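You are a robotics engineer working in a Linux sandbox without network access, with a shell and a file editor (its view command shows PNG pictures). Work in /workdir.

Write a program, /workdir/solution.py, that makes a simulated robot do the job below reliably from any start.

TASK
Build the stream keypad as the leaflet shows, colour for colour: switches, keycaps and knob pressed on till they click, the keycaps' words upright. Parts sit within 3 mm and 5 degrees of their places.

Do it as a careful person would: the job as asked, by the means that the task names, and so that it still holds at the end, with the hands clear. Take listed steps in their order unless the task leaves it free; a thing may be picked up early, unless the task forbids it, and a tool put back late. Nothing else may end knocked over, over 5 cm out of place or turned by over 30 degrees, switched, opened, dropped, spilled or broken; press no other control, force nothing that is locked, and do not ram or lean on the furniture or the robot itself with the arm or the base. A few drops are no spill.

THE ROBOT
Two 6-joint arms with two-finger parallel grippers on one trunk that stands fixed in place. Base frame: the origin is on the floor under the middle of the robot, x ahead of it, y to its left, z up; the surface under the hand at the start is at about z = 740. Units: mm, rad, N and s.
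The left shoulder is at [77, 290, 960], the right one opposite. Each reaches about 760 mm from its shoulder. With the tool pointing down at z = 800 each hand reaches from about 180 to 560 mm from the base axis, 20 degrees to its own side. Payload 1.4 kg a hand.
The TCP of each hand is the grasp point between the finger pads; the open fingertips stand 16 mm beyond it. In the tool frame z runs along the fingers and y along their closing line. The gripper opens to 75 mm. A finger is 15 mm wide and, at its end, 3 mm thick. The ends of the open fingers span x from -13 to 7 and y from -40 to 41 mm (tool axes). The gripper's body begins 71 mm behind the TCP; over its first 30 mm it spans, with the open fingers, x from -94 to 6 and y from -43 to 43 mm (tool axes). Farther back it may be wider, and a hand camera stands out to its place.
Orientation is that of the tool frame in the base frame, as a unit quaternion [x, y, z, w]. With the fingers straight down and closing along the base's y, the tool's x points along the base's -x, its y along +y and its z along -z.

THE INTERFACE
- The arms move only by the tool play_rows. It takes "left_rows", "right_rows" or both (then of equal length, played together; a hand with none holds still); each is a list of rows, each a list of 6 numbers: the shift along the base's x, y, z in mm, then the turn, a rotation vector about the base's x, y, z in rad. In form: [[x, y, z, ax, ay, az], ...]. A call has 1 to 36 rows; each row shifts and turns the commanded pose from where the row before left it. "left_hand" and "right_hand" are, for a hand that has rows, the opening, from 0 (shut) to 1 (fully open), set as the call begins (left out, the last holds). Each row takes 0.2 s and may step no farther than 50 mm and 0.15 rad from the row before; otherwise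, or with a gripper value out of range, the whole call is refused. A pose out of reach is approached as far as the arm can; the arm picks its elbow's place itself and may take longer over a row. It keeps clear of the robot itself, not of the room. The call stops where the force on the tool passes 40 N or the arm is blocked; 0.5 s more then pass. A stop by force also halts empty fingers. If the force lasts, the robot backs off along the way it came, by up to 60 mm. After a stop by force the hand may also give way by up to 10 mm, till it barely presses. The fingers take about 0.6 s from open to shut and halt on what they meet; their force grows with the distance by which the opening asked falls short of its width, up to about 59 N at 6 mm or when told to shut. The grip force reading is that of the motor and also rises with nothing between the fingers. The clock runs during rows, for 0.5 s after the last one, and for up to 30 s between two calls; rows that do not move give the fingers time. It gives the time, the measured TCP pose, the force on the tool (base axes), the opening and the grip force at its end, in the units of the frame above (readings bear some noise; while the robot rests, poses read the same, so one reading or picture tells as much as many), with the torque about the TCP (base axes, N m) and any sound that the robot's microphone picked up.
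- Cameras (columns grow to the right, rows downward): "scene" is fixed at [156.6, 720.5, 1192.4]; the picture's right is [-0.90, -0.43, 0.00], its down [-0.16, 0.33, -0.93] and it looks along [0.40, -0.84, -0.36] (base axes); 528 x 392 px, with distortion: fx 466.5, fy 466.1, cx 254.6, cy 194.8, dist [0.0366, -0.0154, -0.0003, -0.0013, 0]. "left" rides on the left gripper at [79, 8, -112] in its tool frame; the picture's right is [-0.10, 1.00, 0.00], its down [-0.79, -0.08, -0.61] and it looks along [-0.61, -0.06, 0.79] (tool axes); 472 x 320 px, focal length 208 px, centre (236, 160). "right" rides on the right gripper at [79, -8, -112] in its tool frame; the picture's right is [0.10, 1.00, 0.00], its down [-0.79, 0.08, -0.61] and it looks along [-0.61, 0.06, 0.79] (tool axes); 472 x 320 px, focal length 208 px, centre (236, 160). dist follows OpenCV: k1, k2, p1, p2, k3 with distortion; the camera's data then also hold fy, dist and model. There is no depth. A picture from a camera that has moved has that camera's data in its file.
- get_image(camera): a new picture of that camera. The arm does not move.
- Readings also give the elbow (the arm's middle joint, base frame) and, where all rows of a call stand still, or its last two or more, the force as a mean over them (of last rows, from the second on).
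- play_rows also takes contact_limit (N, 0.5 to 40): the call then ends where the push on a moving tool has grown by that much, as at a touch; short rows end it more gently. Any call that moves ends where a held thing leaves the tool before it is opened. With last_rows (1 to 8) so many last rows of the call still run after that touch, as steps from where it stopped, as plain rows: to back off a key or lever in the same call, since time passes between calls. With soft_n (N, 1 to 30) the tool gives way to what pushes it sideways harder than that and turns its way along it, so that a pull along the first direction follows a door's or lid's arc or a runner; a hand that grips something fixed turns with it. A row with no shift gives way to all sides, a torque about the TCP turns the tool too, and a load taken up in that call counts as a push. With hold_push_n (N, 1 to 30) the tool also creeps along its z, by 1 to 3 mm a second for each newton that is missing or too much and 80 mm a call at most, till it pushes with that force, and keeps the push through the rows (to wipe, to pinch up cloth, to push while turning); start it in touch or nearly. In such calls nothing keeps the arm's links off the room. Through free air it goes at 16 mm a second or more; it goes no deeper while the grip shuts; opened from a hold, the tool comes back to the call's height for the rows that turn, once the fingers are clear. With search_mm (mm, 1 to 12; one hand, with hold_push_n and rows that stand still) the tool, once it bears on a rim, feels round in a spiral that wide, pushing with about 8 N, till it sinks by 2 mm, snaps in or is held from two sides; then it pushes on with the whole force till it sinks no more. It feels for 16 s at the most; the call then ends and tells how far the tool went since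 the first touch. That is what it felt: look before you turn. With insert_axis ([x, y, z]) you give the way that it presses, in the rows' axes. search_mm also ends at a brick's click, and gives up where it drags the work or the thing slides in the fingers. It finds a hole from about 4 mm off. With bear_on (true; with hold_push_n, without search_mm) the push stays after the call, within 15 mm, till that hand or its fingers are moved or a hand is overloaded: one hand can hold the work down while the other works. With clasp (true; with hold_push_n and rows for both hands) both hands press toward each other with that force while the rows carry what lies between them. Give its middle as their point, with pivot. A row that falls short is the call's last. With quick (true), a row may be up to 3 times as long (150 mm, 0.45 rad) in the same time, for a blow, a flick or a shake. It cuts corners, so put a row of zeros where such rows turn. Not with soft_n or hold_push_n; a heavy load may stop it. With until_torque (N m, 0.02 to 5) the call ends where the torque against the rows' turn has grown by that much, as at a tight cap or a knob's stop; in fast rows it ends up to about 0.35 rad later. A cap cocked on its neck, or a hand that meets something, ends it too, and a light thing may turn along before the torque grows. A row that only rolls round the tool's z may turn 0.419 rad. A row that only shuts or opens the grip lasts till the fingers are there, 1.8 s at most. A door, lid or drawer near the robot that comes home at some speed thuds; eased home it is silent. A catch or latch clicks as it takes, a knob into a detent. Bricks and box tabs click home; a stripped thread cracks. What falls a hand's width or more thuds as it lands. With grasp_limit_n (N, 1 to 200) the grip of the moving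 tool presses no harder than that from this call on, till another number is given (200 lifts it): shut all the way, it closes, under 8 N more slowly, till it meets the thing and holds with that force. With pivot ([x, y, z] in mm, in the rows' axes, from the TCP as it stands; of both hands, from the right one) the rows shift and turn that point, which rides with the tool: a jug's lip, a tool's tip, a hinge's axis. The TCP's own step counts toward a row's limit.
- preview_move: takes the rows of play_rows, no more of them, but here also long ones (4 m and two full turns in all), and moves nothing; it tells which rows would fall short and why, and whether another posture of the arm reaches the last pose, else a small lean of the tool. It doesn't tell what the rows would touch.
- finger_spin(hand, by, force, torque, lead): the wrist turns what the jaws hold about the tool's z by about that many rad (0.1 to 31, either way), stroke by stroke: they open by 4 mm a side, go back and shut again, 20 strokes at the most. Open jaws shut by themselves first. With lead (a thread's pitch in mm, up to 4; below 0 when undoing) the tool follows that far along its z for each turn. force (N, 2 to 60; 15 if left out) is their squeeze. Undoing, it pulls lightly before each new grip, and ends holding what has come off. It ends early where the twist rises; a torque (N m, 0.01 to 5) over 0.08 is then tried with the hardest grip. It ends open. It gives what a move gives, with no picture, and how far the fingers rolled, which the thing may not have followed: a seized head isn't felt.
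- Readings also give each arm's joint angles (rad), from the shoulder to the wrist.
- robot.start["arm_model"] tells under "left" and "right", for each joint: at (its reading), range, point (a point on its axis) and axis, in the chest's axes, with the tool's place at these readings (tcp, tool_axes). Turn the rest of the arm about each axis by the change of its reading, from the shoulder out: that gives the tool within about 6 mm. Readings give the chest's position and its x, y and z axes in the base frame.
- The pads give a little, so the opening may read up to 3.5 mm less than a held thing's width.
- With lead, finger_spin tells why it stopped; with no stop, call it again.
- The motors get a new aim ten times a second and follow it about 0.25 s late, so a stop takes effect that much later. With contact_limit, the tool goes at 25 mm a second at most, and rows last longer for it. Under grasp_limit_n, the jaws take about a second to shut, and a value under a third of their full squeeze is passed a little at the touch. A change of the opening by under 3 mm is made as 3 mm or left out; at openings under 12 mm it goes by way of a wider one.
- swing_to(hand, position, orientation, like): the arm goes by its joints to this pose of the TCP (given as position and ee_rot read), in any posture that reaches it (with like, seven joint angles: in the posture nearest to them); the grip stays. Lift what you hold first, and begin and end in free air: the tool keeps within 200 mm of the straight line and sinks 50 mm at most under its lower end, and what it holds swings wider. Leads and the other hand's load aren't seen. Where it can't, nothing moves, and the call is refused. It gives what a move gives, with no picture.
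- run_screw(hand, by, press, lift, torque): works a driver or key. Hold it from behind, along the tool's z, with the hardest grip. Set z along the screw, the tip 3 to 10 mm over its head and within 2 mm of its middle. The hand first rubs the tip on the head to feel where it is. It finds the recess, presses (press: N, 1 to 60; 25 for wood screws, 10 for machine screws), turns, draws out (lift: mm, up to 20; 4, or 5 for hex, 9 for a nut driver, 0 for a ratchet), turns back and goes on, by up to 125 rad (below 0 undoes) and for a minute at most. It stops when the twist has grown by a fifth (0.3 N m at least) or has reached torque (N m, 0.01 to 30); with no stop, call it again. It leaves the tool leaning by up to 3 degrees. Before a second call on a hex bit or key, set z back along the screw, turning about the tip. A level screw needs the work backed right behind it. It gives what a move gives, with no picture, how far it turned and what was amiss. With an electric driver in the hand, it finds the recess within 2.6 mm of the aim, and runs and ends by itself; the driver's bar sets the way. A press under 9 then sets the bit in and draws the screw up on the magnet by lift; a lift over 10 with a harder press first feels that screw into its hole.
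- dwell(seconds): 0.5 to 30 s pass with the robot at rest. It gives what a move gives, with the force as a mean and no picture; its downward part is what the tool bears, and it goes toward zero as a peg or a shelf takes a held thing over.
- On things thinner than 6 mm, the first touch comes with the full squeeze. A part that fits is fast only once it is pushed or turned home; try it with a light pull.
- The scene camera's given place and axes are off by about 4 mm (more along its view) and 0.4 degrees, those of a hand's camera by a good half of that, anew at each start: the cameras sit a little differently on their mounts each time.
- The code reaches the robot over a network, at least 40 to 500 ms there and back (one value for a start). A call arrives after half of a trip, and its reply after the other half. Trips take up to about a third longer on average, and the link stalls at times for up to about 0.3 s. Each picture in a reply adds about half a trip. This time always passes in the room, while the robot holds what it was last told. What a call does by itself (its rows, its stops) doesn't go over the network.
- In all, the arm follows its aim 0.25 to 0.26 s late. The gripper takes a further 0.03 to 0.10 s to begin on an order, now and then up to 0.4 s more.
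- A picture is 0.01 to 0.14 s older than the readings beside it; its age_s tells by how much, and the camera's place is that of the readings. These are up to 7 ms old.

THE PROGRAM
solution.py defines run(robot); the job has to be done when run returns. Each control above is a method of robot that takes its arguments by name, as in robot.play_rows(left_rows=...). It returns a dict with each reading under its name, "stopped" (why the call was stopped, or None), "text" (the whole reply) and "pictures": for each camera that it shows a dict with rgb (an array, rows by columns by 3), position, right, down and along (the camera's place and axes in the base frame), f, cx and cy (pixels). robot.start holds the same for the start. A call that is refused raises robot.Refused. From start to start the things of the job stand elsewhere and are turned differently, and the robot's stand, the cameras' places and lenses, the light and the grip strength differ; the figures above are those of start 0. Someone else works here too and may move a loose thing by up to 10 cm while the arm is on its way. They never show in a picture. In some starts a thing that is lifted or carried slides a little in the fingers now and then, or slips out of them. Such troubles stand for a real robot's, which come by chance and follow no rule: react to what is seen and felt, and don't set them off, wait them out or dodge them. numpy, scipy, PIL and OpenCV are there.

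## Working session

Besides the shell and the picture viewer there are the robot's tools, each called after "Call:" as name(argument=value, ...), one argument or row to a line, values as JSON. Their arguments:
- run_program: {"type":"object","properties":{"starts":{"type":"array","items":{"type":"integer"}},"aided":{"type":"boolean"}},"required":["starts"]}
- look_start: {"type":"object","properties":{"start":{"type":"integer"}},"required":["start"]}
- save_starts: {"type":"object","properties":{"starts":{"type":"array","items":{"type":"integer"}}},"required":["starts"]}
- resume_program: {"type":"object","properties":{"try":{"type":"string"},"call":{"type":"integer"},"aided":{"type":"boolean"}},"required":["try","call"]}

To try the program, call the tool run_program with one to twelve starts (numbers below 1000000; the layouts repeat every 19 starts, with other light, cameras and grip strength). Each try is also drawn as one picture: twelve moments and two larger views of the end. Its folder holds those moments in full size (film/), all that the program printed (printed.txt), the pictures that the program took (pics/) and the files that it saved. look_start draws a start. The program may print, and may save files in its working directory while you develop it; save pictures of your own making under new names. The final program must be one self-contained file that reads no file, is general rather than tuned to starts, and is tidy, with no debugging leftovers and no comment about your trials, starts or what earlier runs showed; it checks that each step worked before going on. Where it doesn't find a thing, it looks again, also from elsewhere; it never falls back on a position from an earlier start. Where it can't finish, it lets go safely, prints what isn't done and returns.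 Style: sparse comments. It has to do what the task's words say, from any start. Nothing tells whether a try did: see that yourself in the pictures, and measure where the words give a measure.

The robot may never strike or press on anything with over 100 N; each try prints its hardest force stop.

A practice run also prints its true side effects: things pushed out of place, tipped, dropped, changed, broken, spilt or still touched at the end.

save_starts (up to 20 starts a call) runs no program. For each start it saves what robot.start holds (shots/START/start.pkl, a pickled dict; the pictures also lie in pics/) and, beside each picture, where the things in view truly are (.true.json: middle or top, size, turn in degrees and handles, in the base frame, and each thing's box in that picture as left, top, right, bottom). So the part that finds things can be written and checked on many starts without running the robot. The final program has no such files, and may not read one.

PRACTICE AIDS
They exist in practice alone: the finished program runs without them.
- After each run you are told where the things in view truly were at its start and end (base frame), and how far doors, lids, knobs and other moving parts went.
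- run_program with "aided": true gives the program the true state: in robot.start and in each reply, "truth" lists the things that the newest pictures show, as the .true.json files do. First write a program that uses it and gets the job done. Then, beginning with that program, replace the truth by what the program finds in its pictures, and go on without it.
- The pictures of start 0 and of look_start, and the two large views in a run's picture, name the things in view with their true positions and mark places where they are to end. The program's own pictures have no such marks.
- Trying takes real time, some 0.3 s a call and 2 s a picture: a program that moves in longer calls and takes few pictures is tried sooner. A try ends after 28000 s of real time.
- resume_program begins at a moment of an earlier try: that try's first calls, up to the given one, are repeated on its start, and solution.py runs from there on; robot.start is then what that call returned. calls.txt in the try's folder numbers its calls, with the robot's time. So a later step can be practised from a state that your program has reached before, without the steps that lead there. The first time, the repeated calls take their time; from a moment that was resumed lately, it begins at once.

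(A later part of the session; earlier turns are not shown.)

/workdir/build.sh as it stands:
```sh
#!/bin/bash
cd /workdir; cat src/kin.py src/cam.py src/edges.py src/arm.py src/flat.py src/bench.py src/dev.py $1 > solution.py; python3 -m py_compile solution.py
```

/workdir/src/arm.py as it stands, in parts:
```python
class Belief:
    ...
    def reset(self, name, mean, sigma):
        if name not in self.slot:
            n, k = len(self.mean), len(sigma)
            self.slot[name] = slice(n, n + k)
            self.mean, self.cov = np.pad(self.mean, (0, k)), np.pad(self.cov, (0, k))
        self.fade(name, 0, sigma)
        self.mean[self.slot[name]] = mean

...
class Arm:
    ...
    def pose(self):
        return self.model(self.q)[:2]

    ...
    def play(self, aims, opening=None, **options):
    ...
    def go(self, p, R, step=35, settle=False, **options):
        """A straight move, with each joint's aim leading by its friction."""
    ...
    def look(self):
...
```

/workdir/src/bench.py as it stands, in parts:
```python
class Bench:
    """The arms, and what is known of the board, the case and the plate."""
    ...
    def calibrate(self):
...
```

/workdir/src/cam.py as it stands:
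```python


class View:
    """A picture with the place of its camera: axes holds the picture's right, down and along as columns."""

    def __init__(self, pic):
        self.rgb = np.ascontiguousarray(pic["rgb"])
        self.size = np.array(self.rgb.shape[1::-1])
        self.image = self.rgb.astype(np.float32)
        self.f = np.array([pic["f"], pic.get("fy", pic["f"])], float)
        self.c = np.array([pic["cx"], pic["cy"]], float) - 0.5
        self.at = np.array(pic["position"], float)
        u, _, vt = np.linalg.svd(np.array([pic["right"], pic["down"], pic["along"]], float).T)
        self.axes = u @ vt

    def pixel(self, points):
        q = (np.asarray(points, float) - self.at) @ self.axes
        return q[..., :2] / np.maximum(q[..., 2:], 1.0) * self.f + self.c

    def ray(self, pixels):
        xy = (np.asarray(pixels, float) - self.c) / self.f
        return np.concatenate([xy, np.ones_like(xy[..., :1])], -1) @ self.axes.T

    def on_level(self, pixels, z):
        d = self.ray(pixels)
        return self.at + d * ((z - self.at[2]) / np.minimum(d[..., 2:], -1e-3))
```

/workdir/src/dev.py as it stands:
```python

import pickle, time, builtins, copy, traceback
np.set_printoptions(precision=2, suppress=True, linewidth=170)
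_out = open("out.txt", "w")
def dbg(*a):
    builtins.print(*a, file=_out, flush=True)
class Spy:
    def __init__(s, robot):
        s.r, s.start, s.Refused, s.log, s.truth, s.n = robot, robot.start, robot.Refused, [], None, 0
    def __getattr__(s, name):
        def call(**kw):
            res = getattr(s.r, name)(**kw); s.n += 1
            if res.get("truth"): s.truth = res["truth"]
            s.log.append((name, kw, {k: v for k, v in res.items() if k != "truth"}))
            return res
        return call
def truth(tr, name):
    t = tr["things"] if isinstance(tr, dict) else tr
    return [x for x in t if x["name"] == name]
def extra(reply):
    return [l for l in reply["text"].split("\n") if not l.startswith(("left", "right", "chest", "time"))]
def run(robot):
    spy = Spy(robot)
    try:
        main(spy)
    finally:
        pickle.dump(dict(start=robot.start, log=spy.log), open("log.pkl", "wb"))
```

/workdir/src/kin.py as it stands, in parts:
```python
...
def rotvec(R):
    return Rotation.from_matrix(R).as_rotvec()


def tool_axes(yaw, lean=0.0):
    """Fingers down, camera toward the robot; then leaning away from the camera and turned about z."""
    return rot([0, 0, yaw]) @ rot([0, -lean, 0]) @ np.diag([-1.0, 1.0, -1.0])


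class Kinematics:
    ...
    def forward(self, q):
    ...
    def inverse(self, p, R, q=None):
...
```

```bash
cd /workdir; cat e5.py; cat lib.py; cat mont.py; ls runs; ls v | head -80
```

```text
def main(robot):
    B = Bench(robot); b = B.belief; L, Rt = B.arms; rad = np.radians
    views = B.calibrate()
    for v in views: dbg(v.tally)
    for k in b.slot: dbg(k, b[k] * (1000 if 'play' in k else 1))
    dbg(L.mount_at, Rt.mount_at, robot.n)
    A = Rt
    def rep(tag, p, R, look=True):
        p0 = A.pose()[0]
        if look: v = B.look(A)
        p1, R1 = A.pose()
        dbg(tag, "blind", p0 - p, "seen", p1 - p, np.degrees(rotvec(R1 @ R.T)), "F", A.force, (v.tally, v.drift*[1,1,1,1e3,1e3,1e3]) if look else "")
    R = tool_axes(0, rad(15)); p = np.array([500, -120, 800.])
    A.go(p + [0, 0, 30], R); A.go(p, R, settle=True); rep("settle", p, R)
    rng = np.random.default_rng(0)
    for i in range(6):
        p = p + rng.normal(0, 1.5, 3); A.go(p, R, settle=True); rep("settle", p, R)
    for i in range(3):
        A.go(p, R, settle=True); rep("up", p, R)
        A.go(p - [0, 0, 12], R, step=3); rep("down", p - [0, 0, 12], R)
    # press on the mat with shut fingers
    A.grip(0)
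    p = np.array([500, -120, MAT + 25.]); A.go(p, R, settle=True); rep("over", p, R)
    q0 = A.q.copy()
    for dz in (5, 8, 10, 12, 14, 17, 20, 25, 30, 40, 50):
        q = A.joints(p - [0, 0, dz], R, q0)
        A.play([q + np.sign(q - q0) * A.friction * (np.abs(q - q0) > .002) + A.centre])
        rep("press %d" % dz, p, R, dz in (17, 50)); dbg("    dq", (A.aim - A.q) * 1000, extra(A.reply))
    A.go(p + [0, 0, 60], R)
    # pull the case by its shaft
    c = b["case"]; s = placed([SHAFT, 0, CASE_TOP + 4], c)
    R = tool_axes(rad(10), rad(35)); p = s - R[:, 2] * 10 + [0, 0, 2]
    A.go(p + [-20, 0, 40], R, opening=25); rep("above", p, R); A.go(p + [0, 0, 15], R, settle=True); rep("above", p, R)
    A.go(p, R, step=4); A.grip(0); rep("gripped", p, R); dbg(A.width, robot.n)
    for d in ([0, -20, 0], [-20, -40, 0], [-50, -60, 0], [-80, -80, 0]):
        A.go(p + d, R, step=5); rep("drag", p + d, R, False)
    A.grip(25); A.go(A.pose()[0] + [0, 0, 60], R); B.home(A); robot.get_image(camera="scene")
import pickle,sys,glob,json
for f in ['kin','cam','edges']: exec(open(f'/workdir/src/{f}.py').read())
from mont import mont
np.set_printoptions(precision=2,suppress=True,linewidth=170)
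def shots(run):
    r=glob.glob(f'/workdir/runs/{int(run):03d}_*')[0]
    return pickle.load(open(r+'/shots.pkl','rb'))['shots']
def rectify(v,z,x0,x1,y0,y1,s=4):
    ys,xs=np.meshgrid(np.arange(y1,y0,-1/s),np.arange(x1,x0,-1/s))
    p=v.pixel(np.stack([xs,ys,xs*0+z],-1)).astype(np.float32)
    return cv2.remap(v.rgb,p[...,0],p[...,1],cv2.INTER_CUBIC)[:,:,::-1]
def tool(s):
    h=s['cam']; return np.array(s['read'][h+'_position']),Rotation.from_quat(s['read'][h+'_ee_rot']).as_matrix()
def toolview(s):
    v=View(s['pic']); p,R=tool(s); v.at=R.T@(v.at-p); v.axes=R.T@v.axes; return v
def gmask(s,grow=5):
    m=cover(toolview(s),finger_hulls(s['read'][s['cam']+'_gripper_width']),grow); m[218:]=255; return m
def draw(v,pts,cols,s=3):
    im=cv2.resize(v.rgb[:,:,::-1],None,fx=s,fy=s,interpolation=cv2.INTER_CUBIC)
    for p,c in zip(pts,cols): cv2.circle(im,tuple(int(x) for x in np.round(((p+.5)*s-.5)*8)),10,c,-1,cv2.LINE_AA,3)
    return im
import sys,cv2,pickle,numpy as np
def mont(ims,o,cols=2,s=1.6):
    ims=[cv2.resize(i,None,fx=s,fy=s,interpolation=cv2.INTER_CUBIC) for i in ims]
    H=max(i.shape[0] for i in ims);W=max(i.shape[1] for i in ims)
    rows=(len(ims)+cols-1)//cols
    M=np.zeros((rows*H,cols*W,3),np.uint8)
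    for k,i in enumerate(ims): M[k//cols*H:k//cols*H+i.shape[0],k%cols*W:k%cols*W+i.shape[1]]=i
    cv2.imwrite(o,M)
if __name__=='__main__':
    S=pickle.load(open(sys.argv[1]+'/shots.pkl','rb'))['shots']
    idx=[int(x) for x in sys.argv[2].split(',')]
    ims=[S[i]['pic']['rgb'][:,:,::-1] for i in idx]
    if len(sys.argv)>6:
        b=[int(x) for x in sys.argv[6].split(',')]; ims=[i[b[1]:b[3],b[0]:b[2]] for i in ims]
    mont(ims,sys.argv[3],int(sys.argv[4]),float(sys.argv[5]))
002_start1
003_start0
004_start0
005_start4
006_start3
006_start9
007_start3
008_start0
009_start0
a.png
b.png
m0.png
m1.png
```

View /workdir/start0/pics/000_scene.png

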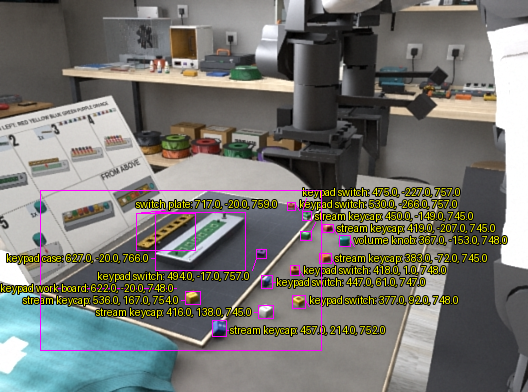

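```bash
cd /workdir; cat runs/009_start0/out.txt; ls runs/009_start0 runs/009_start0/pics runs/009_start0/film; cat shots/0/pics/*scene*.true.json | head -c 3000; nproc
```

```text
{'board': (409, 392), 'case': (163, 155), 'plate': (95, 95)}
{'board': (90, 86), 'case': (0, 0), 'plate': (0, 0)}
{'board': (202, 184), 'case': (70, 68), 'plate': (0, 0)}
{'board': (185, 179), 'case': (145, 132), 'plate': (61, 59)}
{'board': (391, 370), 'case': (147, 142), 'plate': (118, 115)}
{'board': (81, 76), 'case': (0, 0), 'plate': (0, 0)}
{'board': (240, 236), 'case': (55, 52), 'plate': (0, 0)}
{'board': (159, 156), 'case': (125, 119), 'plate': (35, 18)}
left [ 0.   -0.   -0.   -0.   -0.03  0.    0.62  0.97 -0.53  0.    0.01  0.    0.  ]
left play [0. 0. 0. 0. 0. 0.]
right [-0.01  0.01 -0.01  0.03  0.01 -0.02 -0.17 -0.65 -0.47  0.    0.01  0.   -0.  ]
right play [0. 0. 0. 0. 0. 0.]
board [616.47 -27.09  -1.58]
case [621.69 -27.73  -1.58]
plate [714.15 -28.43  -1.58]
[  79.26    7.4  -114.26] [  80.36   -6.82 -112.31] 20
settle blind [-1.44  0.1  -3.81] seen [-3.06  1.02 -3.8 ] [-0.13  0.78 -0.14] F [-0.7 -0.7 -0.1] ({'board': (220, 184), 'case': (92, 76), 'plate': (0, 0)}, array([ 0.18, -0.23, -0.34, -1.15,  1.45,  1.64]))
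settle blind [-0.57 -0.53 -1.06] seen [-0.04 -1.81 -0.92] [-0.04  0.15 -0.29] F [ 0.5  0.2 -1.1] ({'board': (238, 200), 'case': (99, 81), 'plate': (22, 12)}, array([ 0.12,  0.03, -0.27, -0.45,  1.2 ,  0.51]))
settle blind [-2.31 -1.42 -3.78] seen [-2.66 -0.81 -3.93] [-0.21  0.46  0.09] F [ 0.9  0.8 -0.1] ({'board': (230, 197), 'case': (95, 74), 'plate': (4, 2)}, array([-0.04, -0.17, -0.22, -0.4 ,  0.54, -0.38]))
settle blind [ 0.61 -0.22  3.02] seen [ 0.96 -0.16  3.32] [ 0.11 -0.46  0.16] F [-0.1  0.3 -0.1] ({'board': (252, 221), 'case': (108, 91), 'plate': (40, 31)}, array([ 0.3 , -0.32, -0.32, -0.65, -0.07,  1.  ]))
settle blind [ 1.44 -0.52  1.71] seen [ 1.28 -0.13  1.76] [ 0.02 -0.09 -0.02] F [1.5 0.5 0.4] ({'board': (246, 221), 'case': (104, 89), 'plate': (27, 17)}, array([ 0.25,  0.24, -0.23, -0.56, -0.79,  1.68]))
settle blind [-1.17 -0.65 -2.42] seen [-0.65 -1.39 -2.6 ] [-0.16  0.31  0.08] F [-2.4 -0.7 -0.9] ({'board': (222, 188), 'case': (92, 78), 'plate': (0, 0)}, array([ 0.41,  0.04,  0.24, -0.34, -0.73,  0.96]))
settle blind [1.53 0.7  2.38] seen [1.63 0.58 2.48] [ 0.14 -0.34  0.08] F [-2.1 -0.9 -1.3] ({'board': (241, 221), 'case': (100, 83), 'plate': (20, 12)}, array([ 0.47, -0.35, -0.21, -0.49, -0.09, -0.72]))
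up blind [-0.69 -0.01 -1.33] seen [-0.79 -0.02 -1.53] [-0.07  0.23 -0.02] F [ 0.3  0.7 -0.4] ({'board': (224, 187), 'case': (92, 74), 'plate': (1, 1)}, array([ 0.29,  0.18, -0.32, -0.78, -0.47,  1.64]))
down blind [-0.32 -0.5   2.3 ] seen [-0.45 -0.03  3.46] [ 0.07 -0.1  -0.02] F [-0.1 -0.1  1.8] ({'board': (204, 188), 'case': (76, 60), 'plate': (0, 0)}, array([ 0.04, -0.01, -0.54, -1.06,  0.59,  1.82]))
up blind [ 0.23 -0.28 -0.2 ] seen [-0.27 -0.21 -1.33] [-0.09  0.1  -0.2 ] F [1.4 1.  0. ] ({'board': (225, 190), 'case': (94, 81), 'plate': (2, 0)}, array([ 0.25, -0.13, -0.39, -0.83,  1.06,  0.56]))
down blind [0.05 0.23 3.12] seen [0.59 0.04 4.4 ] [ 0.09 -0.37 -0.22] F [-0.1  0.3  1.6] ({'board': (210, 183), 'case': (84, 66), 'plate': (0, 0)}, array([ 0.19, -0.  , -0.12, -0.08, -0.85,  1.19]))
up blind [-0.94 -0.09 -0.08] seen [-1.71  0.88 -0.86] [-0.05  0.05 -0.02] F [-0.8  0.1 -0.4] ({'board': (227, 207), 'case': (95, 79), 'plate': (3, 2)}, array([ 0.29, -0.02, -0.01, -0.83,  0.18,  0.36]))
down blind [-0.39  0.88  1.91] seen [-0.33  1.31  2.8 ] [-0.06  0.03 -0.03] F [-0.8  0.   2.3] ({'board': (197, 189), 'case': (77, 60), 'plate': (0, 0)}, array([ 0.58, -0.09, -0.18, -0.33, -0.62,  0.73]))
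over blind [-1.79 -0.07 -2.54] seen [-1.95 -0.91 -3.57] [-0.28  0.44 -0.01] F [-0.5 -0.6 -0.4] ({'board': (199, 165), 'case': (14, 14), 'plate': (0, 0)}, array([ 0.27, -0.19, -0.22, -0.98,  0.42,  0.91]))
press 5 blind [-0.15 -0.2  -4.15] seen [-0.15 -0.2  -4.15] [-0.11  0.02 -0.01] F [-2.4 -1.3  0.8] 
    dq [ -0.36  18.5   -5.65 -12.04  -2.92  -1.1 ] []
press 8 blind [ 1.69  0.62 -4.67] seen [ 1.69  0.62 -4.67] [ 0.06 -0.39 -0.01] F [ 0.4 -0.8  2.2] 
    dq [ -0.48  22.22  11.49 -11.19  -2.88  -1.16] []
press 10 blind [ 2.35  1.05 -5.54] seen [ 2.35  1.05 -5.54] [ 0.11 -0.55  0.02] F [ 0.9 -0.4  2.3] 
    dq [ -0.86  24.13  12.56 -11.09  -3.08  -1.04] []
press 12 blind [ 1.8   1.19 -7.  ] seen [ 1.8   1.19 -7.  ] [ 0.11 -0.5   0.05] F [-0.1 -0.4  1.6] 
    dq [ -1.47  26.16  11.11 -12.56  -2.87  -1.13] []
press 14 blind [  1.28   0.61 -10.1 ] seen [  1.28   0.61 -10.1 ] [ 0.02 -0.29  0.01] F [-0.9 -0.7  3.5] 
    dq [ -0.74  23.39  11.96 -14.6   -2.77  -1.08] []
press 17 blind [  1.15   1.08 -10.26] seen [ 1.78  0.46 -8.77] [ 0.04 -0.41 -0.02] F [ 0.4 -0.8  4.4] ({'board': (193, 162), 'case': (10, 9), 'plate': (0, 0)}, array([ 0.27,  0.08, -0.28, -1.11,  0.59,  0.39]))
    dq [ -1.73  28.7   14.28 -22.05  -2.76  -1.09] []
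press 20 blind [ 1.96  0.76 -9.13] seen [ 1.96  0.76 -9.13] [ 0.16 -0.4  -0.01] F [2.3 1.8 9. ] 
    dq [  0.03  36.59  17.18 -30.18  -6.31  -1.03] []
press 25 blind [ 2.07  0.28 -9.54] seen [ 2.07  0.28 -9.54] [ 0.16 -0.42 -0.07] F [0.5 1.7 9.6] 
    dq [  1.05  46.28  18.83 -41.23  -6.31  -1.01] []
press 30 blind [ 1.92  0.57 -9.97] seen [ 1.92  0.57 -9.97] [ 0.15 -0.4  -0.03] F [ 0.4  0.2 11.8] 
    dq [  0.34  55.42  21.5  -53.35  -6.42  -1.02] []
press 40 blind [  2.06   0.37 -10.63] seen [  2.06   0.37 -10.63] [ 0.18 -0.45 -0.06] F [-0.3  0.4 16.2] 
    dq [  0.89  75.93  23.3  -74.45  -6.26  -1.03] []
press 50 blind [  1.73   0.66 -11.72] seen [ 1.95  0.26 -8.92] [ 0.12 -0.63 -0.05] F [-2.4 -1.4 19.3] ({'board': (191, 183), 'case': (11, 11), 'plate': (0, 0)}, array([ 0.39, -0.1 , -0.26, -1.17,  0.13,  0.05]))
    dq [  0.05  97.25  21.62 -93.04  -6.32  -1.03] []
above blind [-23.72  -2.26  40.31] seen [-24.04   0.14  40.91] [ 0.18  0.99 -0.85] F [-1.6 -0.1  0.6] ({'board': (229, 222), 'case': (233, 209), 'plate': (96, 95)}, array([  4.36,   1.23,   1.69,   1.71, -17.06,   8.18]))
above blind [-0.25  0.   12.97] seen [-0.66 -0.74 11.96] [ 0.12  0.3  -0.02] F [-0.6 -0.5 -0.7] ({'board': (179, 166), 'case': (222, 199), 'plate': (84, 81)}, array([ 0.56, -0.09, -0.07, -1.65, -0.21,  0.77]))
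gripped blind [-0.73  1.27  2.48] seen [-0.14  0.52  3.96] [0.37 0.04 0.06] F [-3.3 -2.1  3.2] ({'board': (171, 144), 'case': (225, 198), 'plate': (52, 52)}, array([ 0.81,  0.18, -0.17, -0.22, -0.11,  0.56]))
5.6 71
drag blind [ 1.64 16.01  5.72] seen [ 1.64 16.01  5.72] [ 1.22 -1.11  1.52] F [ 5.5  5.3 -0.4] 
drag blind [ 8.17 22.54  4.93] seen [ 8.17 22.54  4.93] [ 2.07 -2.87  2.83] F [ 7.8  7.3 -3.4] 
drag blind [10.81 20.33  4.8 ] seen [10.81 20.33  4.8 ] [ 2.2  -3.04  2.53] F [ 6.5  5.7 -3.4] 
drag blind [11.17 20.9   4.9 ] seen [11.17 20.9   4.9 ] [ 2.52 -2.79  2.73] F [ 5.7  5.8 -4.2] 
runs/009_start0:
calls.txt
film
film.png
log.pkl
out.txt
pics
printed.txt
solution.py

runs/009_start0/film:
00_0s.png
01_12s.png
02_19s.png
03_31s.png
04_48s.png
05_67s.png
06_73s.png
07_87s.png
08_99s.png
09_113s.png
10_119s.png
11_125s.png

runs/009_start0/pics:
000_left.json
000_left.png
000_right.json
000_right.png
000_scene.json
000_scene.png
005_left.json
005_left.png
007_left.json
007_left.png
009_left.json
009_left.png
012_left.json
012_left.png
015_right.json
015_right.png
018_right.json
018_right.png
020_right.json
020_right.png
022_right.json
022_right.png
028_right.json
028_right.png
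031_right.json
031_right.png
033_right.json
033_right.png
036_right.json
036_right.png
038_right.json
038_right.png
041_right.json
041_right.png
043_right.json
043_right.png
046_right.json
046_right.png
048_right.json
048_right.png
051_right.json
051_right.png
053_right.json
053_right.png
056_right.json
056_right.png
058_right.json
058_right.png
062_right.json
062_right.png
070_right.json
070_right.png
076_right.json
076_right.png
080_right.json
080_right.png
083_right.json
083_right.png
086_right.json
086_right.png
096_scene.json
096_scene.png
{"time_s": 0.0, "things": [{"name": "keypad case", "centre": [627.0, -20.0, 766.0], "size": [220.0, 80.0, 34.0], "yaw": -90.0, "tilt": 0, "foot_top_z": [749.0, 783.0], "box": [155, 212, 245, 270]}, {"name": "switch plate", "centre": [717.0, -20.0, 759.0], "size": [172.0, 28.0, 5.0], "yaw": -90.0, "tilt": 0, "foot_top_z": [757.0, 762.0], "box": [136, 213, 195, 250]}, {"name": "keypad switch", "centre": [530.0, -266.0, 757.0], "size": [16.0, 16.0, 17.0], "yaw": -91.0, "tilt": 0, "foot_top_z": [749.0, 766.0], "box": [287, 202, 295, 210]}, {"name": "stream keycap", "centre": [416.0, 138.0, 745.0], "size": [18.0, 18.0, 11.0], "yaw": 162.0, "tilt": 0, "foot_top_z": [740.0, 751.0], "box": [258, 305, 273, 318]}, {"name": "keypad switch", "centre": [377.0, 92.0, 748.0], "size": [16.0, 16.0, 17.0], "yaw": 156.0, "tilt": 0, "foot_top_z": [740.0, 757.0], "box": [292, 295, 305, 308]}, {"name": "stream keycap", "centre": [450.0, -149.0, 745.0], "size": [18.0, 18.0, 11.0], "yaw": -4.0, "tilt": 0, "foot_top_z": [740.0, 751.0], "box": [300, 231, 311, 240]}, {"name": "keypad switch", "centre": [447.0, 61.0, 747.0], "size": [16.0, 16.0, 17.0], "yaw": 177.0, "tilt": 98, "foot_top_z": [738.0, 756.0], "box": [261, 275, 272, 288]}, {"name": "stream keycap",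 "centre": [383.0, -72.0, 745.0], "size": [18.0, 18.0, 11.0], "yaw": 47.0, "tilt": 0, "foot_top_z": [740.0, 751.0], "box": [319, 253, 331, 263]}, {"name": "keypad switch", "centre": [475.0, -227.0, 757.0], "size": [16.0, 16.0, 17.0], "yaw": 63.0, "tilt": 0, "foot_top_z": [749.0, 766.0], "box": [302, 211, 311, 220]}, {"name": "stream keycap", "centre": [419.0, -207.0, 745.0], "size": [18.0, 18.0, 11.0], "yaw": -124.0, "tilt": 0, "foot_top_z": [740.0, 751.0], "box": [322, 224, 333, 232]}, {"name": "keypad switch", "centre": [494.0, -17.0, 757.0], "size": [16.0, 16.0, 17.0], "yaw": -85.0, "tilt": 0, "foot_top_z": [749.0, 766.0], "box": [256, 249, 266, 258]}, {"name": "stream keycap", "centre": [457.0, 214.0, 752.0], "size": [18.0, 18.0, 11.0], "yaw": 47.0, "tilt": 38, "foot_top_z": [740.0, 764.0], "box": [212, 320, 226, 336]}, {"name": "keypad switch", "centre": [418.0, 1.0, 748.0], "size": [16.0, 16.0, 17.0], "yaw": -61.0, "tilt": 0, "foot_top_z": [740.0, 757.0], "box": [290, 265, 299, 275]}, {"name": "stream keycap", "centre": [536.0, 167.0, 754.0], "size": [18.0, 18.0, 11.0], "yaw": -118.0, "tilt": 0, "foot_top_z": [749.0, 760.0], "box": [185, 291, 200, 304]}, {"name": "volume knob", "centre": [367.0, -153.0, 748.0], "size": [22.0, 22.0, 17.0], "yaw": -178.0, "tilt": 0, "foot_top_z": [740.0, 757.0], "box": [339, 235, 350, 246]}, {"name": "keypad work board", "centre": [622.0, -20.0, 748.0], "size": [550.0, 320.0, 17.0], "yaw": -90.0, "tilt": 0, "foot_top_z": [740.0, 757.0], "box": [40, 190, 321, 350]}]}2
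```

```bash
cd /workdir; cat > lay.py <<'E'
from lib import *
def things(s):
    out={}
    for f in glob.glob(f'shots/{s}/pics/*.true.json'):
        for t in json.load(open(f))['things']: out[(t['name'],tuple(t['centre']))]=t
    return list(out.values())
if __name__=='__main__':
  for s in range(19):
    T=things(s); st=pickle.load(open(f'shots/{s}/start.pkl','rb'))
    g=lambda n:[t for t in T if t['name']==n]
    c=g('keypad case')[0]; p=g('switch plate')[0]; b=g('keypad work board')[0]
    best=None
    for name,sd in (('left',1),('right',-1)):
        K=Kinematics(st['arm_model'][name],np.array(st['chest position']))
        res=[]
        for off,yaw in ((0,0),(76,0),(76,15)):
            ok=None
            for lean in range(0,70,2):
                R=tool_axes(-sd*np.radians(yaw),np.radians(lean))
                tip=np.array([p['centre'][0],p['centre'][1]+sd*off,757.])
                q,m=K.inverse(tip-R@[5.9,0,14.1],R)
                if m<0.5: ok=lean;break
            res.append(ok)
        if best is None or (res[1] or 99)<(best[1][1] or 99): best=(name,res)
    print(s,'board',b['centre'][:2],b['yaw'],'case',c['centre'][:2],c['yaw'],'plate',p['centre'][:2],p['yaw'],best,len(T))
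E
python3 lay.py
```

```text
0 board [622.0, -20.0] -90.0 case [627.0, -20.0] -90.0 plate [717.0, -20.0] -90.0 ('right', [60, 50, 48]) 16
1 board [622.0, 130.0] -90.0 case [627.0, 130.0] -90.0 plate [717.0, 130.0] -90.0 ('left', [46, 42, 42]) 16
2 board [622.0, 80.0] -90.0 case [627.0, 80.0] -90.0 plate [717.0, 80.0] -90.0 ('left', [52, 44, 44]) 16
3 board [572.0, 30.0] -90.0 case [577.0, 30.0] -90.0 plate [667.0, 30.0] -90.0 ('left', [44, 36, 36]) 16
4 board [522.0, 30.0] -90.0 case [527.0, 30.0] -90.0 plate [617.0, 30.0] -90.0 ('left', [34, 26, 24]) 16
5 board [578.0, -19.0] -89.0 case [583.0, -19.0] -89.0 plate [673.0, -17.0] -89.0 ('right', [48, 38, 38]) 16Traceback (most recent call last):
  File "/workdir/lay.py", line 11, in <module>
    c=g('keypad case')[0]; p=g('switch plate')[0]; b=g('keypad work board')[0]
                                                     ~~~~~~~~~~~~~~~~~~~~~~^^^
IndexError: list index out of range
```

```bash
cd /workdir; sed -i "s/b=g('keypad work board')\[0\]/b=(g('keypad work board')+[c])[0]/" lay.py; python3 lay.py | tail -13; python3 - <<'E'
from lay import *
for s in (4,):
    for t in things(s): print(t['name'],t['centre'],t['yaw'],t['tilt'])
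E
```

```text
6 board [627.0, -70.0] -90.0 case [627.0, -70.0] -90.0 plate [717.0, -70.0] -90.0 ('right', [52, 46, 44]) 16
7 board [628.0, 43.0] -89.0 case [633.0, 43.0] -89.0 plate [723.0, 44.0] -89.0 ('left', [58, 48, 48]) 16
8 board [572.0, 80.0] -90.0 case [577.0, 80.0] -90.0 plate [667.0, 80.0] -90.0 ('left', [38, 32, 32]) 16
9 board [522.0, -20.0] -90.0 case [527.0, -20.0] -90.0 plate [617.0, -20.0] -90.0 ('right', [34, 26, 26]) 16
10 board [522.0, 130.0] -90.0 case [527.0, 130.0] -90.0 plate [617.0, 130.0] -90.0 ('left', [24, 20, 18]) 16
11 board [622.0, 30.0] -90.0 case [637.0, -21.0] 89.0 plate [717.0, 30.0] -90.0 ('left', [58, 48, 46]) 16
12 board [622.0, 30.0] -90.0 case [627.0, 30.0] -90.0 plate [717.0, 30.0] -90.0 ('left', [58, 48, 46]) 16
13 board [529.0, 135.0] -90.0 case [534.0, 135.0] -90.0 plate [624.0, 135.0] -90.0 ('left', [24, 20, 20]) 16
14 board [622.0, 30.0] -90.0 case [627.0, 30.0] -90.0 plate [717.0, 30.0] -90.0 ('left', [58, 48, 46]) 16
15 board [572.0, 130.0] -90.0 case [577.0, 130.0] -90.0 plate [667.0, 130.0] -90.0 ('left', [34, 30, 30]) 16
16 board [522.0, 30.0] -90.0 case [527.0, 30.0] -90.0 plate [617.0, 30.0] -90.0 ('left', [34, 26, 24]) 16
17 board [572.0, -70.0] -90.0 case [577.0, -70.0] -90.0 plate [667.0, -70.0] -90.0 ('right', [40, 34, 32]) 16
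18 board [522.0, 80.0] -90.0 case [527.0, 80.0] -90.0 plate [617.0, 80.0] -90.0 ('left', [28, 22, 22]) 16
keypad case [527.0, 30.0, 766.0] -90.0 0
switch plate [617.0, 30.0, 759.0] -90.0 0
keypad switch [439.0, -204.0, 757.0] -138.0 0
stream keycap [267.0, 13.0, 745.0] -77.0 0
keypad switch [349.0, 193.0, 748.0] 176.0 0
stream keycap [367.0, -178.0, 754.0] -142.0 0
keypad switch [292.0, 58.0, 748.0] 21.0 0
stream keycap [383.0, 257.0, 754.0] 34.0 0
keypad switch [271.0, -122.0, 748.0] -12.0 0
stream keycap [377.0, -222.0, 754.0] -45.0 0
keypad switch [484.0, 234.0, 757.0] -130.0 0
stream keycap [306.0, 131.0, 745.0] 69.0 0
keypad switch [309.0, -56.0, 748.0] -164.0 0
stream keycap [262.0, 151.0, 745.0] 0.0 0
volume knob [482.0, -189.0, 757.0] -52.0 0
keypad work board [522.0, 30.0, 748.0] -90.0 0
```

```bash
cd /workdir; cat > e6.py <<'E'
def main(robot):
    B = Bench(robot); b = B.belief; L, Rt = B.arms; rad = np.radians
    views = B.calibrate()
    A = L
    R = tool_axes(0, rad(15)); p = np.array([470, 60, 830.])
    A.go(p + [0, 0, 30], R); A.go(p, R, settle=True)
    q0 = A.q.copy(); rec = []
    def step(tag, aim):
        A.play([aim, aim, aim]); q = A.q.copy()
        b.reset("left play", b["left play"], A.PLAY * 3)
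        v = B.look(A); P, Q = A.pose()
        rec.append(dict(tag=tag, aim=aim.copy(), q=q, p=P, R=Q, e=b["left"].copy(), play=b["left play"].copy(), drift=v.drift, tally=v.tally, F=A.force))
    for j in (0, 4, 5, 3, 2, 1):
        f = A.friction[j]
        for k in (f + .02, f * .6 + .02, .02, .02 - f * .6, .02 - f - .002, .02 - f - .006, .01 - f, -f, -f - .02, -.02, -.02 + f * .6, -.02 + f + .002, -.02 + f + .006, -.01 + f, f):
            aim = q0.copy(); aim[j] += k
            step(j, aim)
    pickle.dump(rec, open("rec.pkl", "wb"))
E
./build.sh e6.py
```

```text
(no output)
```

Call:
run_program(
  starts=[4],
  aided=true,
)

```text
start 4: the program ran to its end; ended at 152 s after 202 calls; force stops 0; side effects: none; picture: runs/010_start4/film.png
truly, at the start (base frame, mm): keypad case middle [527.0, 30.0, 766.0], turned -90.0 degrees; switch plate middle [617.0, 30.0, 759.0], turned -90.0 degrees; keypad switch middle [439.0, -204.0, 757.0], turned -138.0 degrees; stream keycap middle [267.0, 13.0, 745.0], turned -77.0 degrees; keypad switch middle [349.0, 193.0, 748.0], turned 176.0 degrees; stream keycap middle [367.0, -178.0, 754.0], turned -142.0 degrees; keypad switch middle [292.0, 58.0, 748.0], turned 21.0 degrees; stream keycap middle [383.0, 257.0, 754.0], turned 34.0 degrees; keypad switch middle [271.0, -122.0, 748.0], turned -12.0 degrees; stream keycap middle [377.0, -222.0, 754.0], turned -45.0 degrees; keypad switch middle [484.0, 234.0, 757.0], turned -130.0 degrees; stream keycap middle [306.0, 131.0, 745.0], turned 69.0 degrees; keypad switch middle [309.0, -56.0, 748.0], turned -164.0 degrees; stream keycap middle [262.0, 151.0, 745.0], turned 0.0 degrees; volume knob middle [482.0, -189.0, 757.0], turned -52.0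 degrees; keypad work board middle [522.0, 30.0, 748.0], turned -90.0 degrees
truly, at the end (base frame, mm): keypad case middle [527.0, 30.0, 766.0], turned -90.0 degrees; switch plate middle [617.0, 30.0, 759.0], turned -90.0 degrees; keypad switch middle [439.0, -204.0, 757.0], turned -138.0 degrees; stream keycap middle [267.0, 13.0, 745.0], turned -77.0 degrees; keypad switch middle [349.0, 193.0, 748.0], turned 176.0 degrees; stream keycap middle [367.0, -178.0, 754.0], turned -142.0 degrees; keypad switch middle [292.0, 58.0, 748.0], turned 21.0 degrees; stream keycap middle [383.0, 257.0, 754.0], turned 34.0 degrees; keypad switch middle [271.0, -122.0, 748.0], turned -12.0 degrees; stream keycap middle [377.0, -222.0, 754.0], turned -45.0 degrees; keypad switch middle [484.0, 234.0, 757.0], turned -130.0 degrees; stream keycap middle [306.0, 131.0, 745.0], turned 69.0 degrees; keypad switch middle [309.0, -56.0, 748.0], turned -164.0 degrees; stream keycap middle [262.0, 151.0, 745.0], turned 0.0 degrees; volume knob middle [482.0, -189.0, 757.0], turned -52.0 degrees; keypad work board middle [522.0, 30.0, 748.0], turned -90.0 degrees
```

```bash
cd /workdir; cat > hy.py <<'E'
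from lib import *
np.set_printoptions(precision=1,suppress=True,linewidth=190,formatter={'float':lambda x:'%6.1f'%x})
r=sys.argv[1]
rec=pickle.load(open(r+'/rec.pkl','rb')); st=pickle.load(open(r+'/log.pkl','rb'))['start']
K=Kinematics(st['arm_model']['left'],np.array(st['chest position']))
q0=rec[0]['q']; ref=None
for x in rec:
    p,R,J=K.forward(x['q']+rec[-1]['e'][:6]); p=p+R@rec[-1]['e'][6:9]
    d=np.r_[x['p']-p,rotvec(x['R']@R.T)]
    if ref is None: ref=d
    W=np.array([1,1,1,200,200,200.]); 
    z=np.linalg.solve(J,d-ref)
    j=x['tag']
    print(j,'dq %6.1f lag %6.1f'%((x['q']-q0)[j]*1e3,(x['aim']-x['q'])[j]*1e3),'|',z*1e3,'|',(d-ref)[:3],'|',(x['aim']-x['q'])*1e3)
E
python3 hy.py runs/010_start4
```

```text
0 dq    0.0 lag    6.4 | [  -0.0   -0.0   -0.0    0.0    0.0    0.0] | [   0.0    0.0    0.0] | [   6.4    0.8   -0.9   -0.4    1.9    0.1]
0 dq    0.0 lag    3.6 | [   0.2    1.1   -2.1    1.3   -0.1   -0.1] | [   0.1   -0.2    0.0] | [   3.6    0.8   -0.9   -0.4    1.9    0.1]
0 dq   -2.1 lag    1.5 | [   2.4    1.3   -2.3    1.2   -0.2   -0.4] | [  -0.4   -1.1   -0.0] | [   1.5    0.7   -0.8   -0.2    1.8    0.1]
0 dq   -4.2 lag   -0.7 | [   4.4    2.1   -3.0    1.5   -0.2   -0.4] | [  -0.9   -2.0   -0.2] | [  -0.7    1.1   -0.7   -0.3    1.8    0.1]
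0 dq   -5.6 lag   -4.1 | [   5.7    2.0   -3.8    2.2   -0.0   -0.6] | [  -1.1   -2.5    0.1] | [  -4.1    0.5   -0.8   -0.1    2.0    0.0]
0 dq   -7.2 lag   -6.4 | [   6.0    2.2   -4.7    3.1   -0.5   -0.7] | [  -1.2   -2.7    0.2] | [  -6.4    0.3   -0.7    0.1    1.8    0.0]
0 dq  -10.9 lag   -6.7 | [   6.3    2.2   -4.4    2.8   -0.5   -0.8] | [  -1.3   -2.8    0.1] | [  -6.7    0.2   -0.1   -0.2    1.9    0.0]
0 dq  -23.0 lag   -4.6 | [   6.2    2.6   -5.2    3.4   -0.7   -0.6] | [  -1.2   -2.9    0.1] | [  -4.6   -0.3    0.5   -0.4    1.9    0.1]
0 dq  -43.4 lag   -4.3 | [   6.0    3.5   -6.9    4.0   -2.4   -0.1] | [  -1.0   -3.2    0.2] | [  -4.3   -0.8    1.3   -1.3    0.1   -0.1]
0 dq  -40.4 lag   -0.3 | [   3.0    3.3   -6.9    5.0   -2.2    0.1] | [  -0.5   -1.8    0.2] | [  -0.3   -0.8    0.8    0.2    0.1   -0.0]
0 dq  -38.4 lag    2.0 | [   1.0    3.6   -6.9    4.4   -2.3   -0.1] | [   0.1   -1.1    0.1] | [   2.0   -0.3    0.6   -0.3    0.1    0.0]
0 dq  -37.6 lag    6.0 | [   0.4    3.8   -7.2    4.4   -0.7   -0.0] | [   0.4   -0.6    0.1] | [   6.0   -0.3    0.6   -0.3    1.7    0.1]
0 dq  -36.3 lag    8.6 | [   0.3    3.8   -7.4    4.9   -0.4   -0.3] | [   0.4   -0.5    0.1] | [   8.6   -0.6    0.7   -0.1    2.2   -0.0]
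0 dq  -31.5 lag    7.8 | [   0.5    4.0   -7.6    4.2   -0.4   -0.4] | [   0.5   -0.6    0.1] | [   7.8   -0.2    0.3   -0.6    2.1    0.0]
0 dq  -22.6 lag    8.9 | [   0.0    4.2   -8.1    5.6   -0.7   -0.7] | [   0.4   -0.4    0.1] | [   8.9    0.1   -0.3    0.6    2.0   -0.1]
4 dq   14.1 lag   12.8 | [   0.8    4.2   -7.9    4.5   -3.1   -0.6] | [   0.2   -1.2    0.0] | [   2.5    0.2   -0.5    0.4   12.8    0.0]
4 dq   14.1 lag   10.8 | [   0.9    4.4   -8.3    5.0   -3.0   -0.5] | [   0.2   -1.2    0.1] | [   2.5    0.2   -0.5    0.4   10.8    0.0]
4 dq   13.8 lag    8.1 | [   0.3    4.4   -8.3    4.8   -2.6   -0.8] | [   0.4   -0.9    0.1] | [   1.9    0.3   -0.5    0.3    8.1   -0.0]
4 dq   11.7 lag    7.2 | [   2.1    4.6   -8.7    5.3   -0.2   -0.8] | [   0.2   -1.3    0.1] | [   3.5    0.2   -0.5    0.4    7.2   -0.1]
4 dq   11.7 lag    3.2 | [   2.0    4.6   -8.7    5.0   -0.3   -0.8] | [   0.3   -1.3    0.1] | [   3.4    0.3   -0.6    0.2    3.2   -0.1]
4 dq   12.0 lag   -1.1 | [   1.0    4.7   -8.7    5.1   -0.3   -0.5] | [   0.5   -0.9    0.1] | [   2.2    0.3   -0.6    0.3   -1.1   -0.0]
4 dq    9.9 lag   -3.0 | [   2.6    4.3   -8.1    4.6    0.2   -0.9] | [   0.1   -1.4    0.1] | [   4.0   -0.0   -0.1   -0.1   -3.0    0.0]
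4 dq    6.7 lag   -9.8 | [   0.3    4.1   -8.2    5.4    0.3   -0.9] | [   0.5   -0.4    0.1] | [   1.5   -0.2   -0.3    0.8   -9.8   -0.1]
4 dq  -17.7 lag   -5.4 | [   1.9    5.5   -9.6    5.2    1.3   -0.6] | [   0.5   -1.0   -0.1] | [   3.1    0.9   -1.0   -0.5   -5.4    0.1]
4 dq  -16.1 lag   -2.0 | [   1.0    5.3   -9.5    5.3   -0.5   -0.8] | [   0.5   -0.9   -0.0] | [   2.1    0.7   -1.0   -0.4   -2.0    0.0]
4 dq  -16.3 lag    1.2 | [   2.5    4.6   -8.5    4.5   -0.5   -0.7] | [   0.1   -1.5    0.0] | [   3.7    0.0   -0.0   -1.1    1.2    0.1]
4 dq  -16.3 lag    5.2 | [   2.6    4.6   -8.5    4.6   -0.4   -0.8] | [   0.1   -1.6    0.1] | [   3.7    0.0   -0.0   -1.1    5.2    0.1]
4 dq  -14.2 lag    7.1 | [   0.7    5.4   -9.5    5.2   -2.4   -0.8] | [   0.5   -1.1   -0.0] | [   1.7    0.8   -1.1   -0.5    7.1    0.0]
4 dq  -14.1 lag   11.0 | [   1.2    5.4   -9.6    5.4   -2.5   -0.7] | [   0.3   -1.3   -0.0] | [   2.1    0.8   -0.9   -0.4   11.0    0.0]
4 dq   -7.0 lag   13.9 | [   1.4    5.1   -9.7    5.9   -3.1   -0.8] | [   0.2   -1.4    0.1] | [   2.2    0.3   -0.8    0.0   13.9    0.0]
5 dq   18.0 lag   12.0 | [   1.3    5.2   -9.8    5.8   -2.2   -2.8] | [   0.3   -1.2    0.1] | [   2.1    0.3   -1.0   -0.1    9.0   12.0]
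5 dq   18.0 lag    8.0 | [   1.4    5.2   -9.6    5.5   -2.0   -2.6] | [   0.3   -1.2    0.0] | [   2.0    0.3   -1.1   -0.3    9.0    8.0]
5 dq   18.1 lag    2.0 | [   1.3    5.7  -10.7    6.4   -2.1   -2.6] | [   0.4   -1.2    0.1] | [   1.9    0.7   -2.3    0.3    9.0    2.0]
5 dq   16.1 lag   -2.0 | [   1.1    5.2   -9.7    5.8   -2.9   -0.6] | [   0.3   -1.3    0.1] | [   1.6    0.2   -1.2   -0.3    7.1   -2.0]
5 dq   16.1 lag   -8.0 | [   1.1    5.2   -9.8    5.9   -2.9   -0.7] | [   0.3   -1.3    0.1] | [   1.6    0.2   -1.2   -0.3    7.1   -8.0]
5 dq   16.1 lag  -12.0 | [   1.2    5.2   -9.8    5.9   -2.8   -0.6] | [   0.3   -1.3    0.1] | [   1.6    0.2   -1.2   -0.3    7.1  -12.0]
5 dq    9.1 lag   -9.0 | [   1.0    5.2   -9.7    5.6   -2.8   -0.4] | [   0.3   -1.3    0.1] | [   1.4    0.2   -1.2   -0.4    7.2   -9.0]
5 dq    2.0 lag  -11.9 | [   0.3    5.4  -10.1    5.9   -3.3    0.2] | [   0.5   -1.1    0.1] | [   0.7    0.3   -1.3   -0.4    6.7  -11.9]
5 dq  -18.9 lag  -11.0 | [   1.1    5.2   -9.8    5.9   -2.9    0.4] | [   0.3   -1.4    0.1] | [   1.5    0.3   -1.2   -0.4    7.2  -11.0]
5 dq  -17.0 lag   -3.0 | [   2.0    5.6  -10.5    6.1   -3.3   -1.9] | [   0.1   -1.7    0.1] | [   2.4    0.9   -2.4    0.2    6.9   -3.0]
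5 dq  -16.9 lag    3.0 | [   1.9    5.5  -10.6    6.3   -3.1   -1.9] | [   0.2   -1.6    0.1] | [   2.2    0.7   -2.4    0.2    6.9    3.0]
5 dq  -17.0 lag    9.1 | [   3.6    5.0   -9.4    5.0   -0.9   -1.7] | [  -0.1   -2.0    0.1] | [   3.8    0.4   -1.6   -0.8    9.1    9.1]
5 dq  -17.1 lag   13.1 | [   2.3    4.9   -9.3    4.9   -1.4   -1.8] | [   0.2   -1.6    0.1] | [   2.7    0.4   -1.5   -0.8    8.8   13.1]
5 dq   -9.9 lag    9.9 | [   1.6    5.3  -10.5    6.3   -2.8   -1.6] | [   0.2   -1.5    0.2] | [   1.9    0.5   -2.3    0.5    7.1    9.9]
5 dq   -3.0 lag   13.0 | [   1.9    5.2  -10.5    6.7   -3.0   -1.6] | [   0.1   -1.6    0.2] | [   2.1   -0.1   -1.3   -0.2    7.0   13.0]
3 dq   20.5 lag    8.1 | [   2.0    5.0   -9.9    5.8   -2.3   -1.3] | [   0.2   -1.6    0.2] | [   2.1   -0.1   -0.9    8.1    7.0    3.0]
3 dq   20.8 lag    4.2 | [   2.0    4.2   -9.0    5.3   -2.3   -1.3] | [   0.1   -1.6    0.3] | [   2.1   -0.6   -0.4    4.2    7.0    3.0]
3 dq   20.5 lag   -0.9 | [   1.8    5.0   -9.6    5.6   -2.4   -1.6] | [   0.2   -1.5    0.1] | [   2.0    0.1   -0.8   -0.9    7.0    3.0]
3 dq   20.3 lag   -6.1 | [   1.8    4.8   -9.7    6.0   -2.1   -1.5] | [   0.2   -1.4    0.2] | [   1.8   -0.1   -0.8   -6.1    7.1    3.0]
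3 dq   20.7 lag  -12.0 | [   2.1    4.2   -9.0    5.8   -2.0   -1.4] | [   0.0   -1.5    0.4] | [   2.0   -1.0    0.5  -12.0    7.0    3.0]
3 dq   13.0 lag   -8.3 | [   1.6    5.0   -9.2    6.1   -2.2   -1.6] | [   0.0   -1.2    0.0] | [   1.6    0.1   -0.3   -8.3    7.1    2.9]
3 dq   12.8 lag  -12.2 | [   1.7    5.0   -9.3    6.4   -2.3   -1.7] | [  -0.0   -1.3    0.0] | [   1.7    0.0   -0.2  -12.2    7.1    2.9]
3 dq   11.5 lag  -20.9 | [   1.9    4.1   -8.5    5.7   -2.3   -1.6] | [  -0.0   -1.4    0.2] | [   1.9   -0.9    0.7  -20.9    7.1    3.0]
3 dq  -23.0 lag   -6.3 | [   1.8    6.1  -10.7    6.7   -3.0   -1.2] | [   0.1   -1.6   -0.1] | [   1.7    0.5   -1.0   -6.3    7.1    3.0]
3 dq  -21.4 lag    1.0 | [   2.6    5.1   -9.3    5.3   -3.4   -1.3] | [  -0.1   -2.0    0.0] | [   2.6   -0.5    0.8    1.0    6.8    3.0]
3 dq  -22.9 lag    8.0 | [   2.2    6.1  -10.5    6.2   -3.0   -1.2] | [   0.0   -1.8   -0.1] | [   2.1    0.7   -1.0    8.0    7.0    3.0]
3 dq  -22.6 lag   13.2 | [   1.9    6.3  -11.4    6.5   -3.1   -1.2] | [   0.2   -1.7   -0.0] | [   1.9    0.7   -3.3   13.2    7.1    3.1]
3 dq  -10.0 lag    4.7 | [   2.1    4.6   -8.8    4.8   -2.5   -1.1] | [   0.1   -1.7    0.1] | [   1.9   -0.9   -0.7    4.7    7.0    3.0]
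3 dq  -11.0 lag    9.6 | [   2.0    6.1  -10.9    6.3   -2.8   -1.3] | [   0.2   -1.7   -0.0] | [   1.9    0.3   -2.2    9.6    7.0    2.9]
3 dq   -2.2 lag   10.8 | [   2.5    6.3  -11.0    6.0   -2.5   -1.4] | [   0.2   -1.9   -0.1] | [   2.3    0.8   -2.7   10.8    6.9    3.0]
2 dq   29.5 lag    3.6 | [   2.4    5.0  -10.7    6.1   -1.8   -1.6] | [   0.3   -1.8    0.4] | [   2.2    0.8    3.6    2.1    6.9    3.0]
2 dq   28.4 lag   -0.9 | [   2.4    4.1   -9.2    5.4   -2.0   -1.6] | [   0.2   -1.7    0.5] | [   2.3   -0.0   -0.9    1.7    6.9    3.1]
2 dq   28.3 lag   -9.2 | [   2.2    4.5   -9.9    5.9   -2.2   -1.8] | [   0.2   -1.6    0.4] | [   2.2    0.2   -9.2    1.7    6.9    3.0]
2 dq   24.2 lag  -13.5 | [   3.4    4.3   -8.5    6.1   -1.7   -1.7] | [  -0.4   -1.8    0.2] | [   3.3   -0.2  -13.5    1.9    7.3    2.9]
2 dq   20.0 lag  -16.9 | [   1.9    4.4   -9.9    6.7   -1.7   -1.7] | [   0.1   -1.4    0.4] | [   1.7   -0.4  -16.9    2.3    7.1    2.9]
2 dq    7.2 lag   -8.1 | [   1.7    4.2   -8.0    4.9   -1.8   -1.5] | [   0.1   -1.3    0.1] | [   1.4   -0.6   -8.1    1.2    7.2    3.0]
2 dq    3.7 lag   -8.6 | [   1.8    5.1   -9.7    5.8   -1.9   -1.4] | [   0.2   -1.4    0.1] | [   1.4   -0.3   -8.6    1.5    7.2    3.0]
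2 dq    1.4 lag  -16.3 | [   2.0    4.7   -9.6    6.0   -2.2   -1.5] | [   0.1   -1.5    0.2] | [   1.7   -0.6  -16.3    2.0    7.1    3.0]
2 dq  -27.4 lag   -7.5 | [   1.8    5.7  -10.6    6.3   -2.8   -1.0] | [   0.1   -1.6    0.1] | [   1.5   -1.4   -7.5    1.1    7.2    3.0]
2 dq  -26.1 lag    5.2 | [   2.0    6.3  -11.6    6.4   -2.6   -1.0] | [   0.3   -1.8    0.1] | [   1.6   -0.7    5.2    1.5    7.2    3.0]
2 dq  -25.6 lag   13.1 | [   2.1    5.5  -10.8    5.6   -2.5   -1.1] | [   0.3   -1.8    0.2] | [   1.5   -1.1   13.1    1.2    7.2    3.0]
2 dq   -9.8 lag    4.9 | [   2.3    6.4  -12.0    6.8   -2.5   -1.2] | [   0.2   -1.9    0.1] | [   1.9    0.1    4.9    1.9    7.0    3.0]
2 dq   -2.9 lag    2.0 | [   2.2    6.0  -11.6    6.3   -2.2   -1.5] | [   0.3   -1.8    0.2] | [   1.8    0.3    2.0    1.8    7.1    3.0]
2 dq   -2.8 lag    5.9 | [   2.2    6.1  -11.4    6.1   -2.1   -1.4] | [   0.4   -1.8    0.1] | [   1.8    0.3    5.9    1.7    7.1    3.0]
2 dq    0.2 lag   12.9 | [   2.9    5.8  -12.0    6.5   -2.4   -1.4] | [   0.3   -2.1    0.4] | [   2.5    0.0   12.9    1.9    6.8    3.1]
1 dq   22.5 lag   20.3 | [   2.4    4.2   -9.9    5.3   -2.6   -1.5] | [   0.2   -1.9    0.5] | [   1.9   20.3    0.7   -0.1    6.1    3.0]
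1 dq   22.4 lag   11.6 | [   3.2    4.4   -9.3    4.9   -1.8   -1.5] | [   0.1   -2.1    0.3] | [   2.6   11.6    0.8   -0.0    6.8    3.1]
1 dq   22.1 lag   -1.3 | [   1.4    4.7   -9.5    5.3   -2.5   -1.3] | [   0.3   -1.4    0.2] | [   0.8   -1.3    0.5   -0.4    5.8    3.1]
1 dq   21.2 lag  -13.6 | [   3.7    5.5  -10.0    6.2   -1.1   -1.6] | [  -0.3   -2.0   -0.0] | [   3.1  -13.6    0.4    0.1    7.3    2.9]
1 dq   20.7 lag  -23.9 | [   2.6    6.2  -10.6    6.7   -1.4   -1.3] | [  -0.1   -1.6   -0.2] | [   2.0  -23.9    0.6   -0.0    7.0    3.0]
1 dq   19.9 lag  -27.1 | [   3.3    6.4  -10.4    6.5   -1.8   -1.5] | [  -0.3   -1.9   -0.3] | [   2.7  -27.1    0.3    0.3    6.7    3.0]
1 dq   18.8 lag  -30.0 | [   2.0    7.6  -11.7    7.1   -1.4   -1.7] | [   0.1   -1.4   -0.6] | [   1.5  -30.0   -0.3    0.2    7.2    2.9]
1 dq   14.2 lag  -35.4 | [   3.1    7.2  -11.1    7.0   -1.9   -1.5] | [  -0.3   -1.9   -0.5] | [   2.6  -35.4    0.5    0.2    6.8    3.0]
1 dq  -18.7 lag  -22.5 | [   2.1    7.8  -12.6    8.0   -2.2   -1.3] | [   0.1   -1.6   -0.4] | [   1.6  -22.5   -0.7    2.1    7.2    3.0]
1 dq  -17.2 lag   -2.0 | [   3.7    6.1  -10.9    6.3   -2.2   -1.4] | [  -0.2   -2.3   -0.0] | [   3.2   -2.0    0.8    0.2    7.3    2.9]
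1 dq  -17.5 lag   11.6 | [   2.4    6.4  -12.1    7.3   -2.5   -1.3] | [   0.2   -1.9    0.1] | [   2.0   11.6   -0.7    1.5    7.0    3.0]
1 dq  -16.9 lag   21.7 | [   2.2    5.7  -12.4    6.8   -2.0   -1.1] | [   0.5   -1.9    0.5] | [   1.6   21.7   -1.5    1.1    7.2    3.0]
1 dq  -15.0 lag   23.8 | [   3.6    4.5   -9.7    5.0   -2.3   -1.1] | [  -0.0   -2.4    0.4] | [   2.9   23.8    0.4   -0.0    6.7    3.1]
1 dq   -4.7 lag   17.5 | [   2.4    4.1  -10.2    5.8   -1.9   -1.5] | [   0.3   -1.8    0.7] | [   1.8   17.5    0.3    0.1    7.1    3.0]
1 dq    1.7 lag   21.1 | [   2.1    4.4   -9.7    5.6   -3.3   -1.2] | [   0.1   -1.8    0.4] | [   1.5   21.1    0.5   -0.1    5.5    3.1]
```

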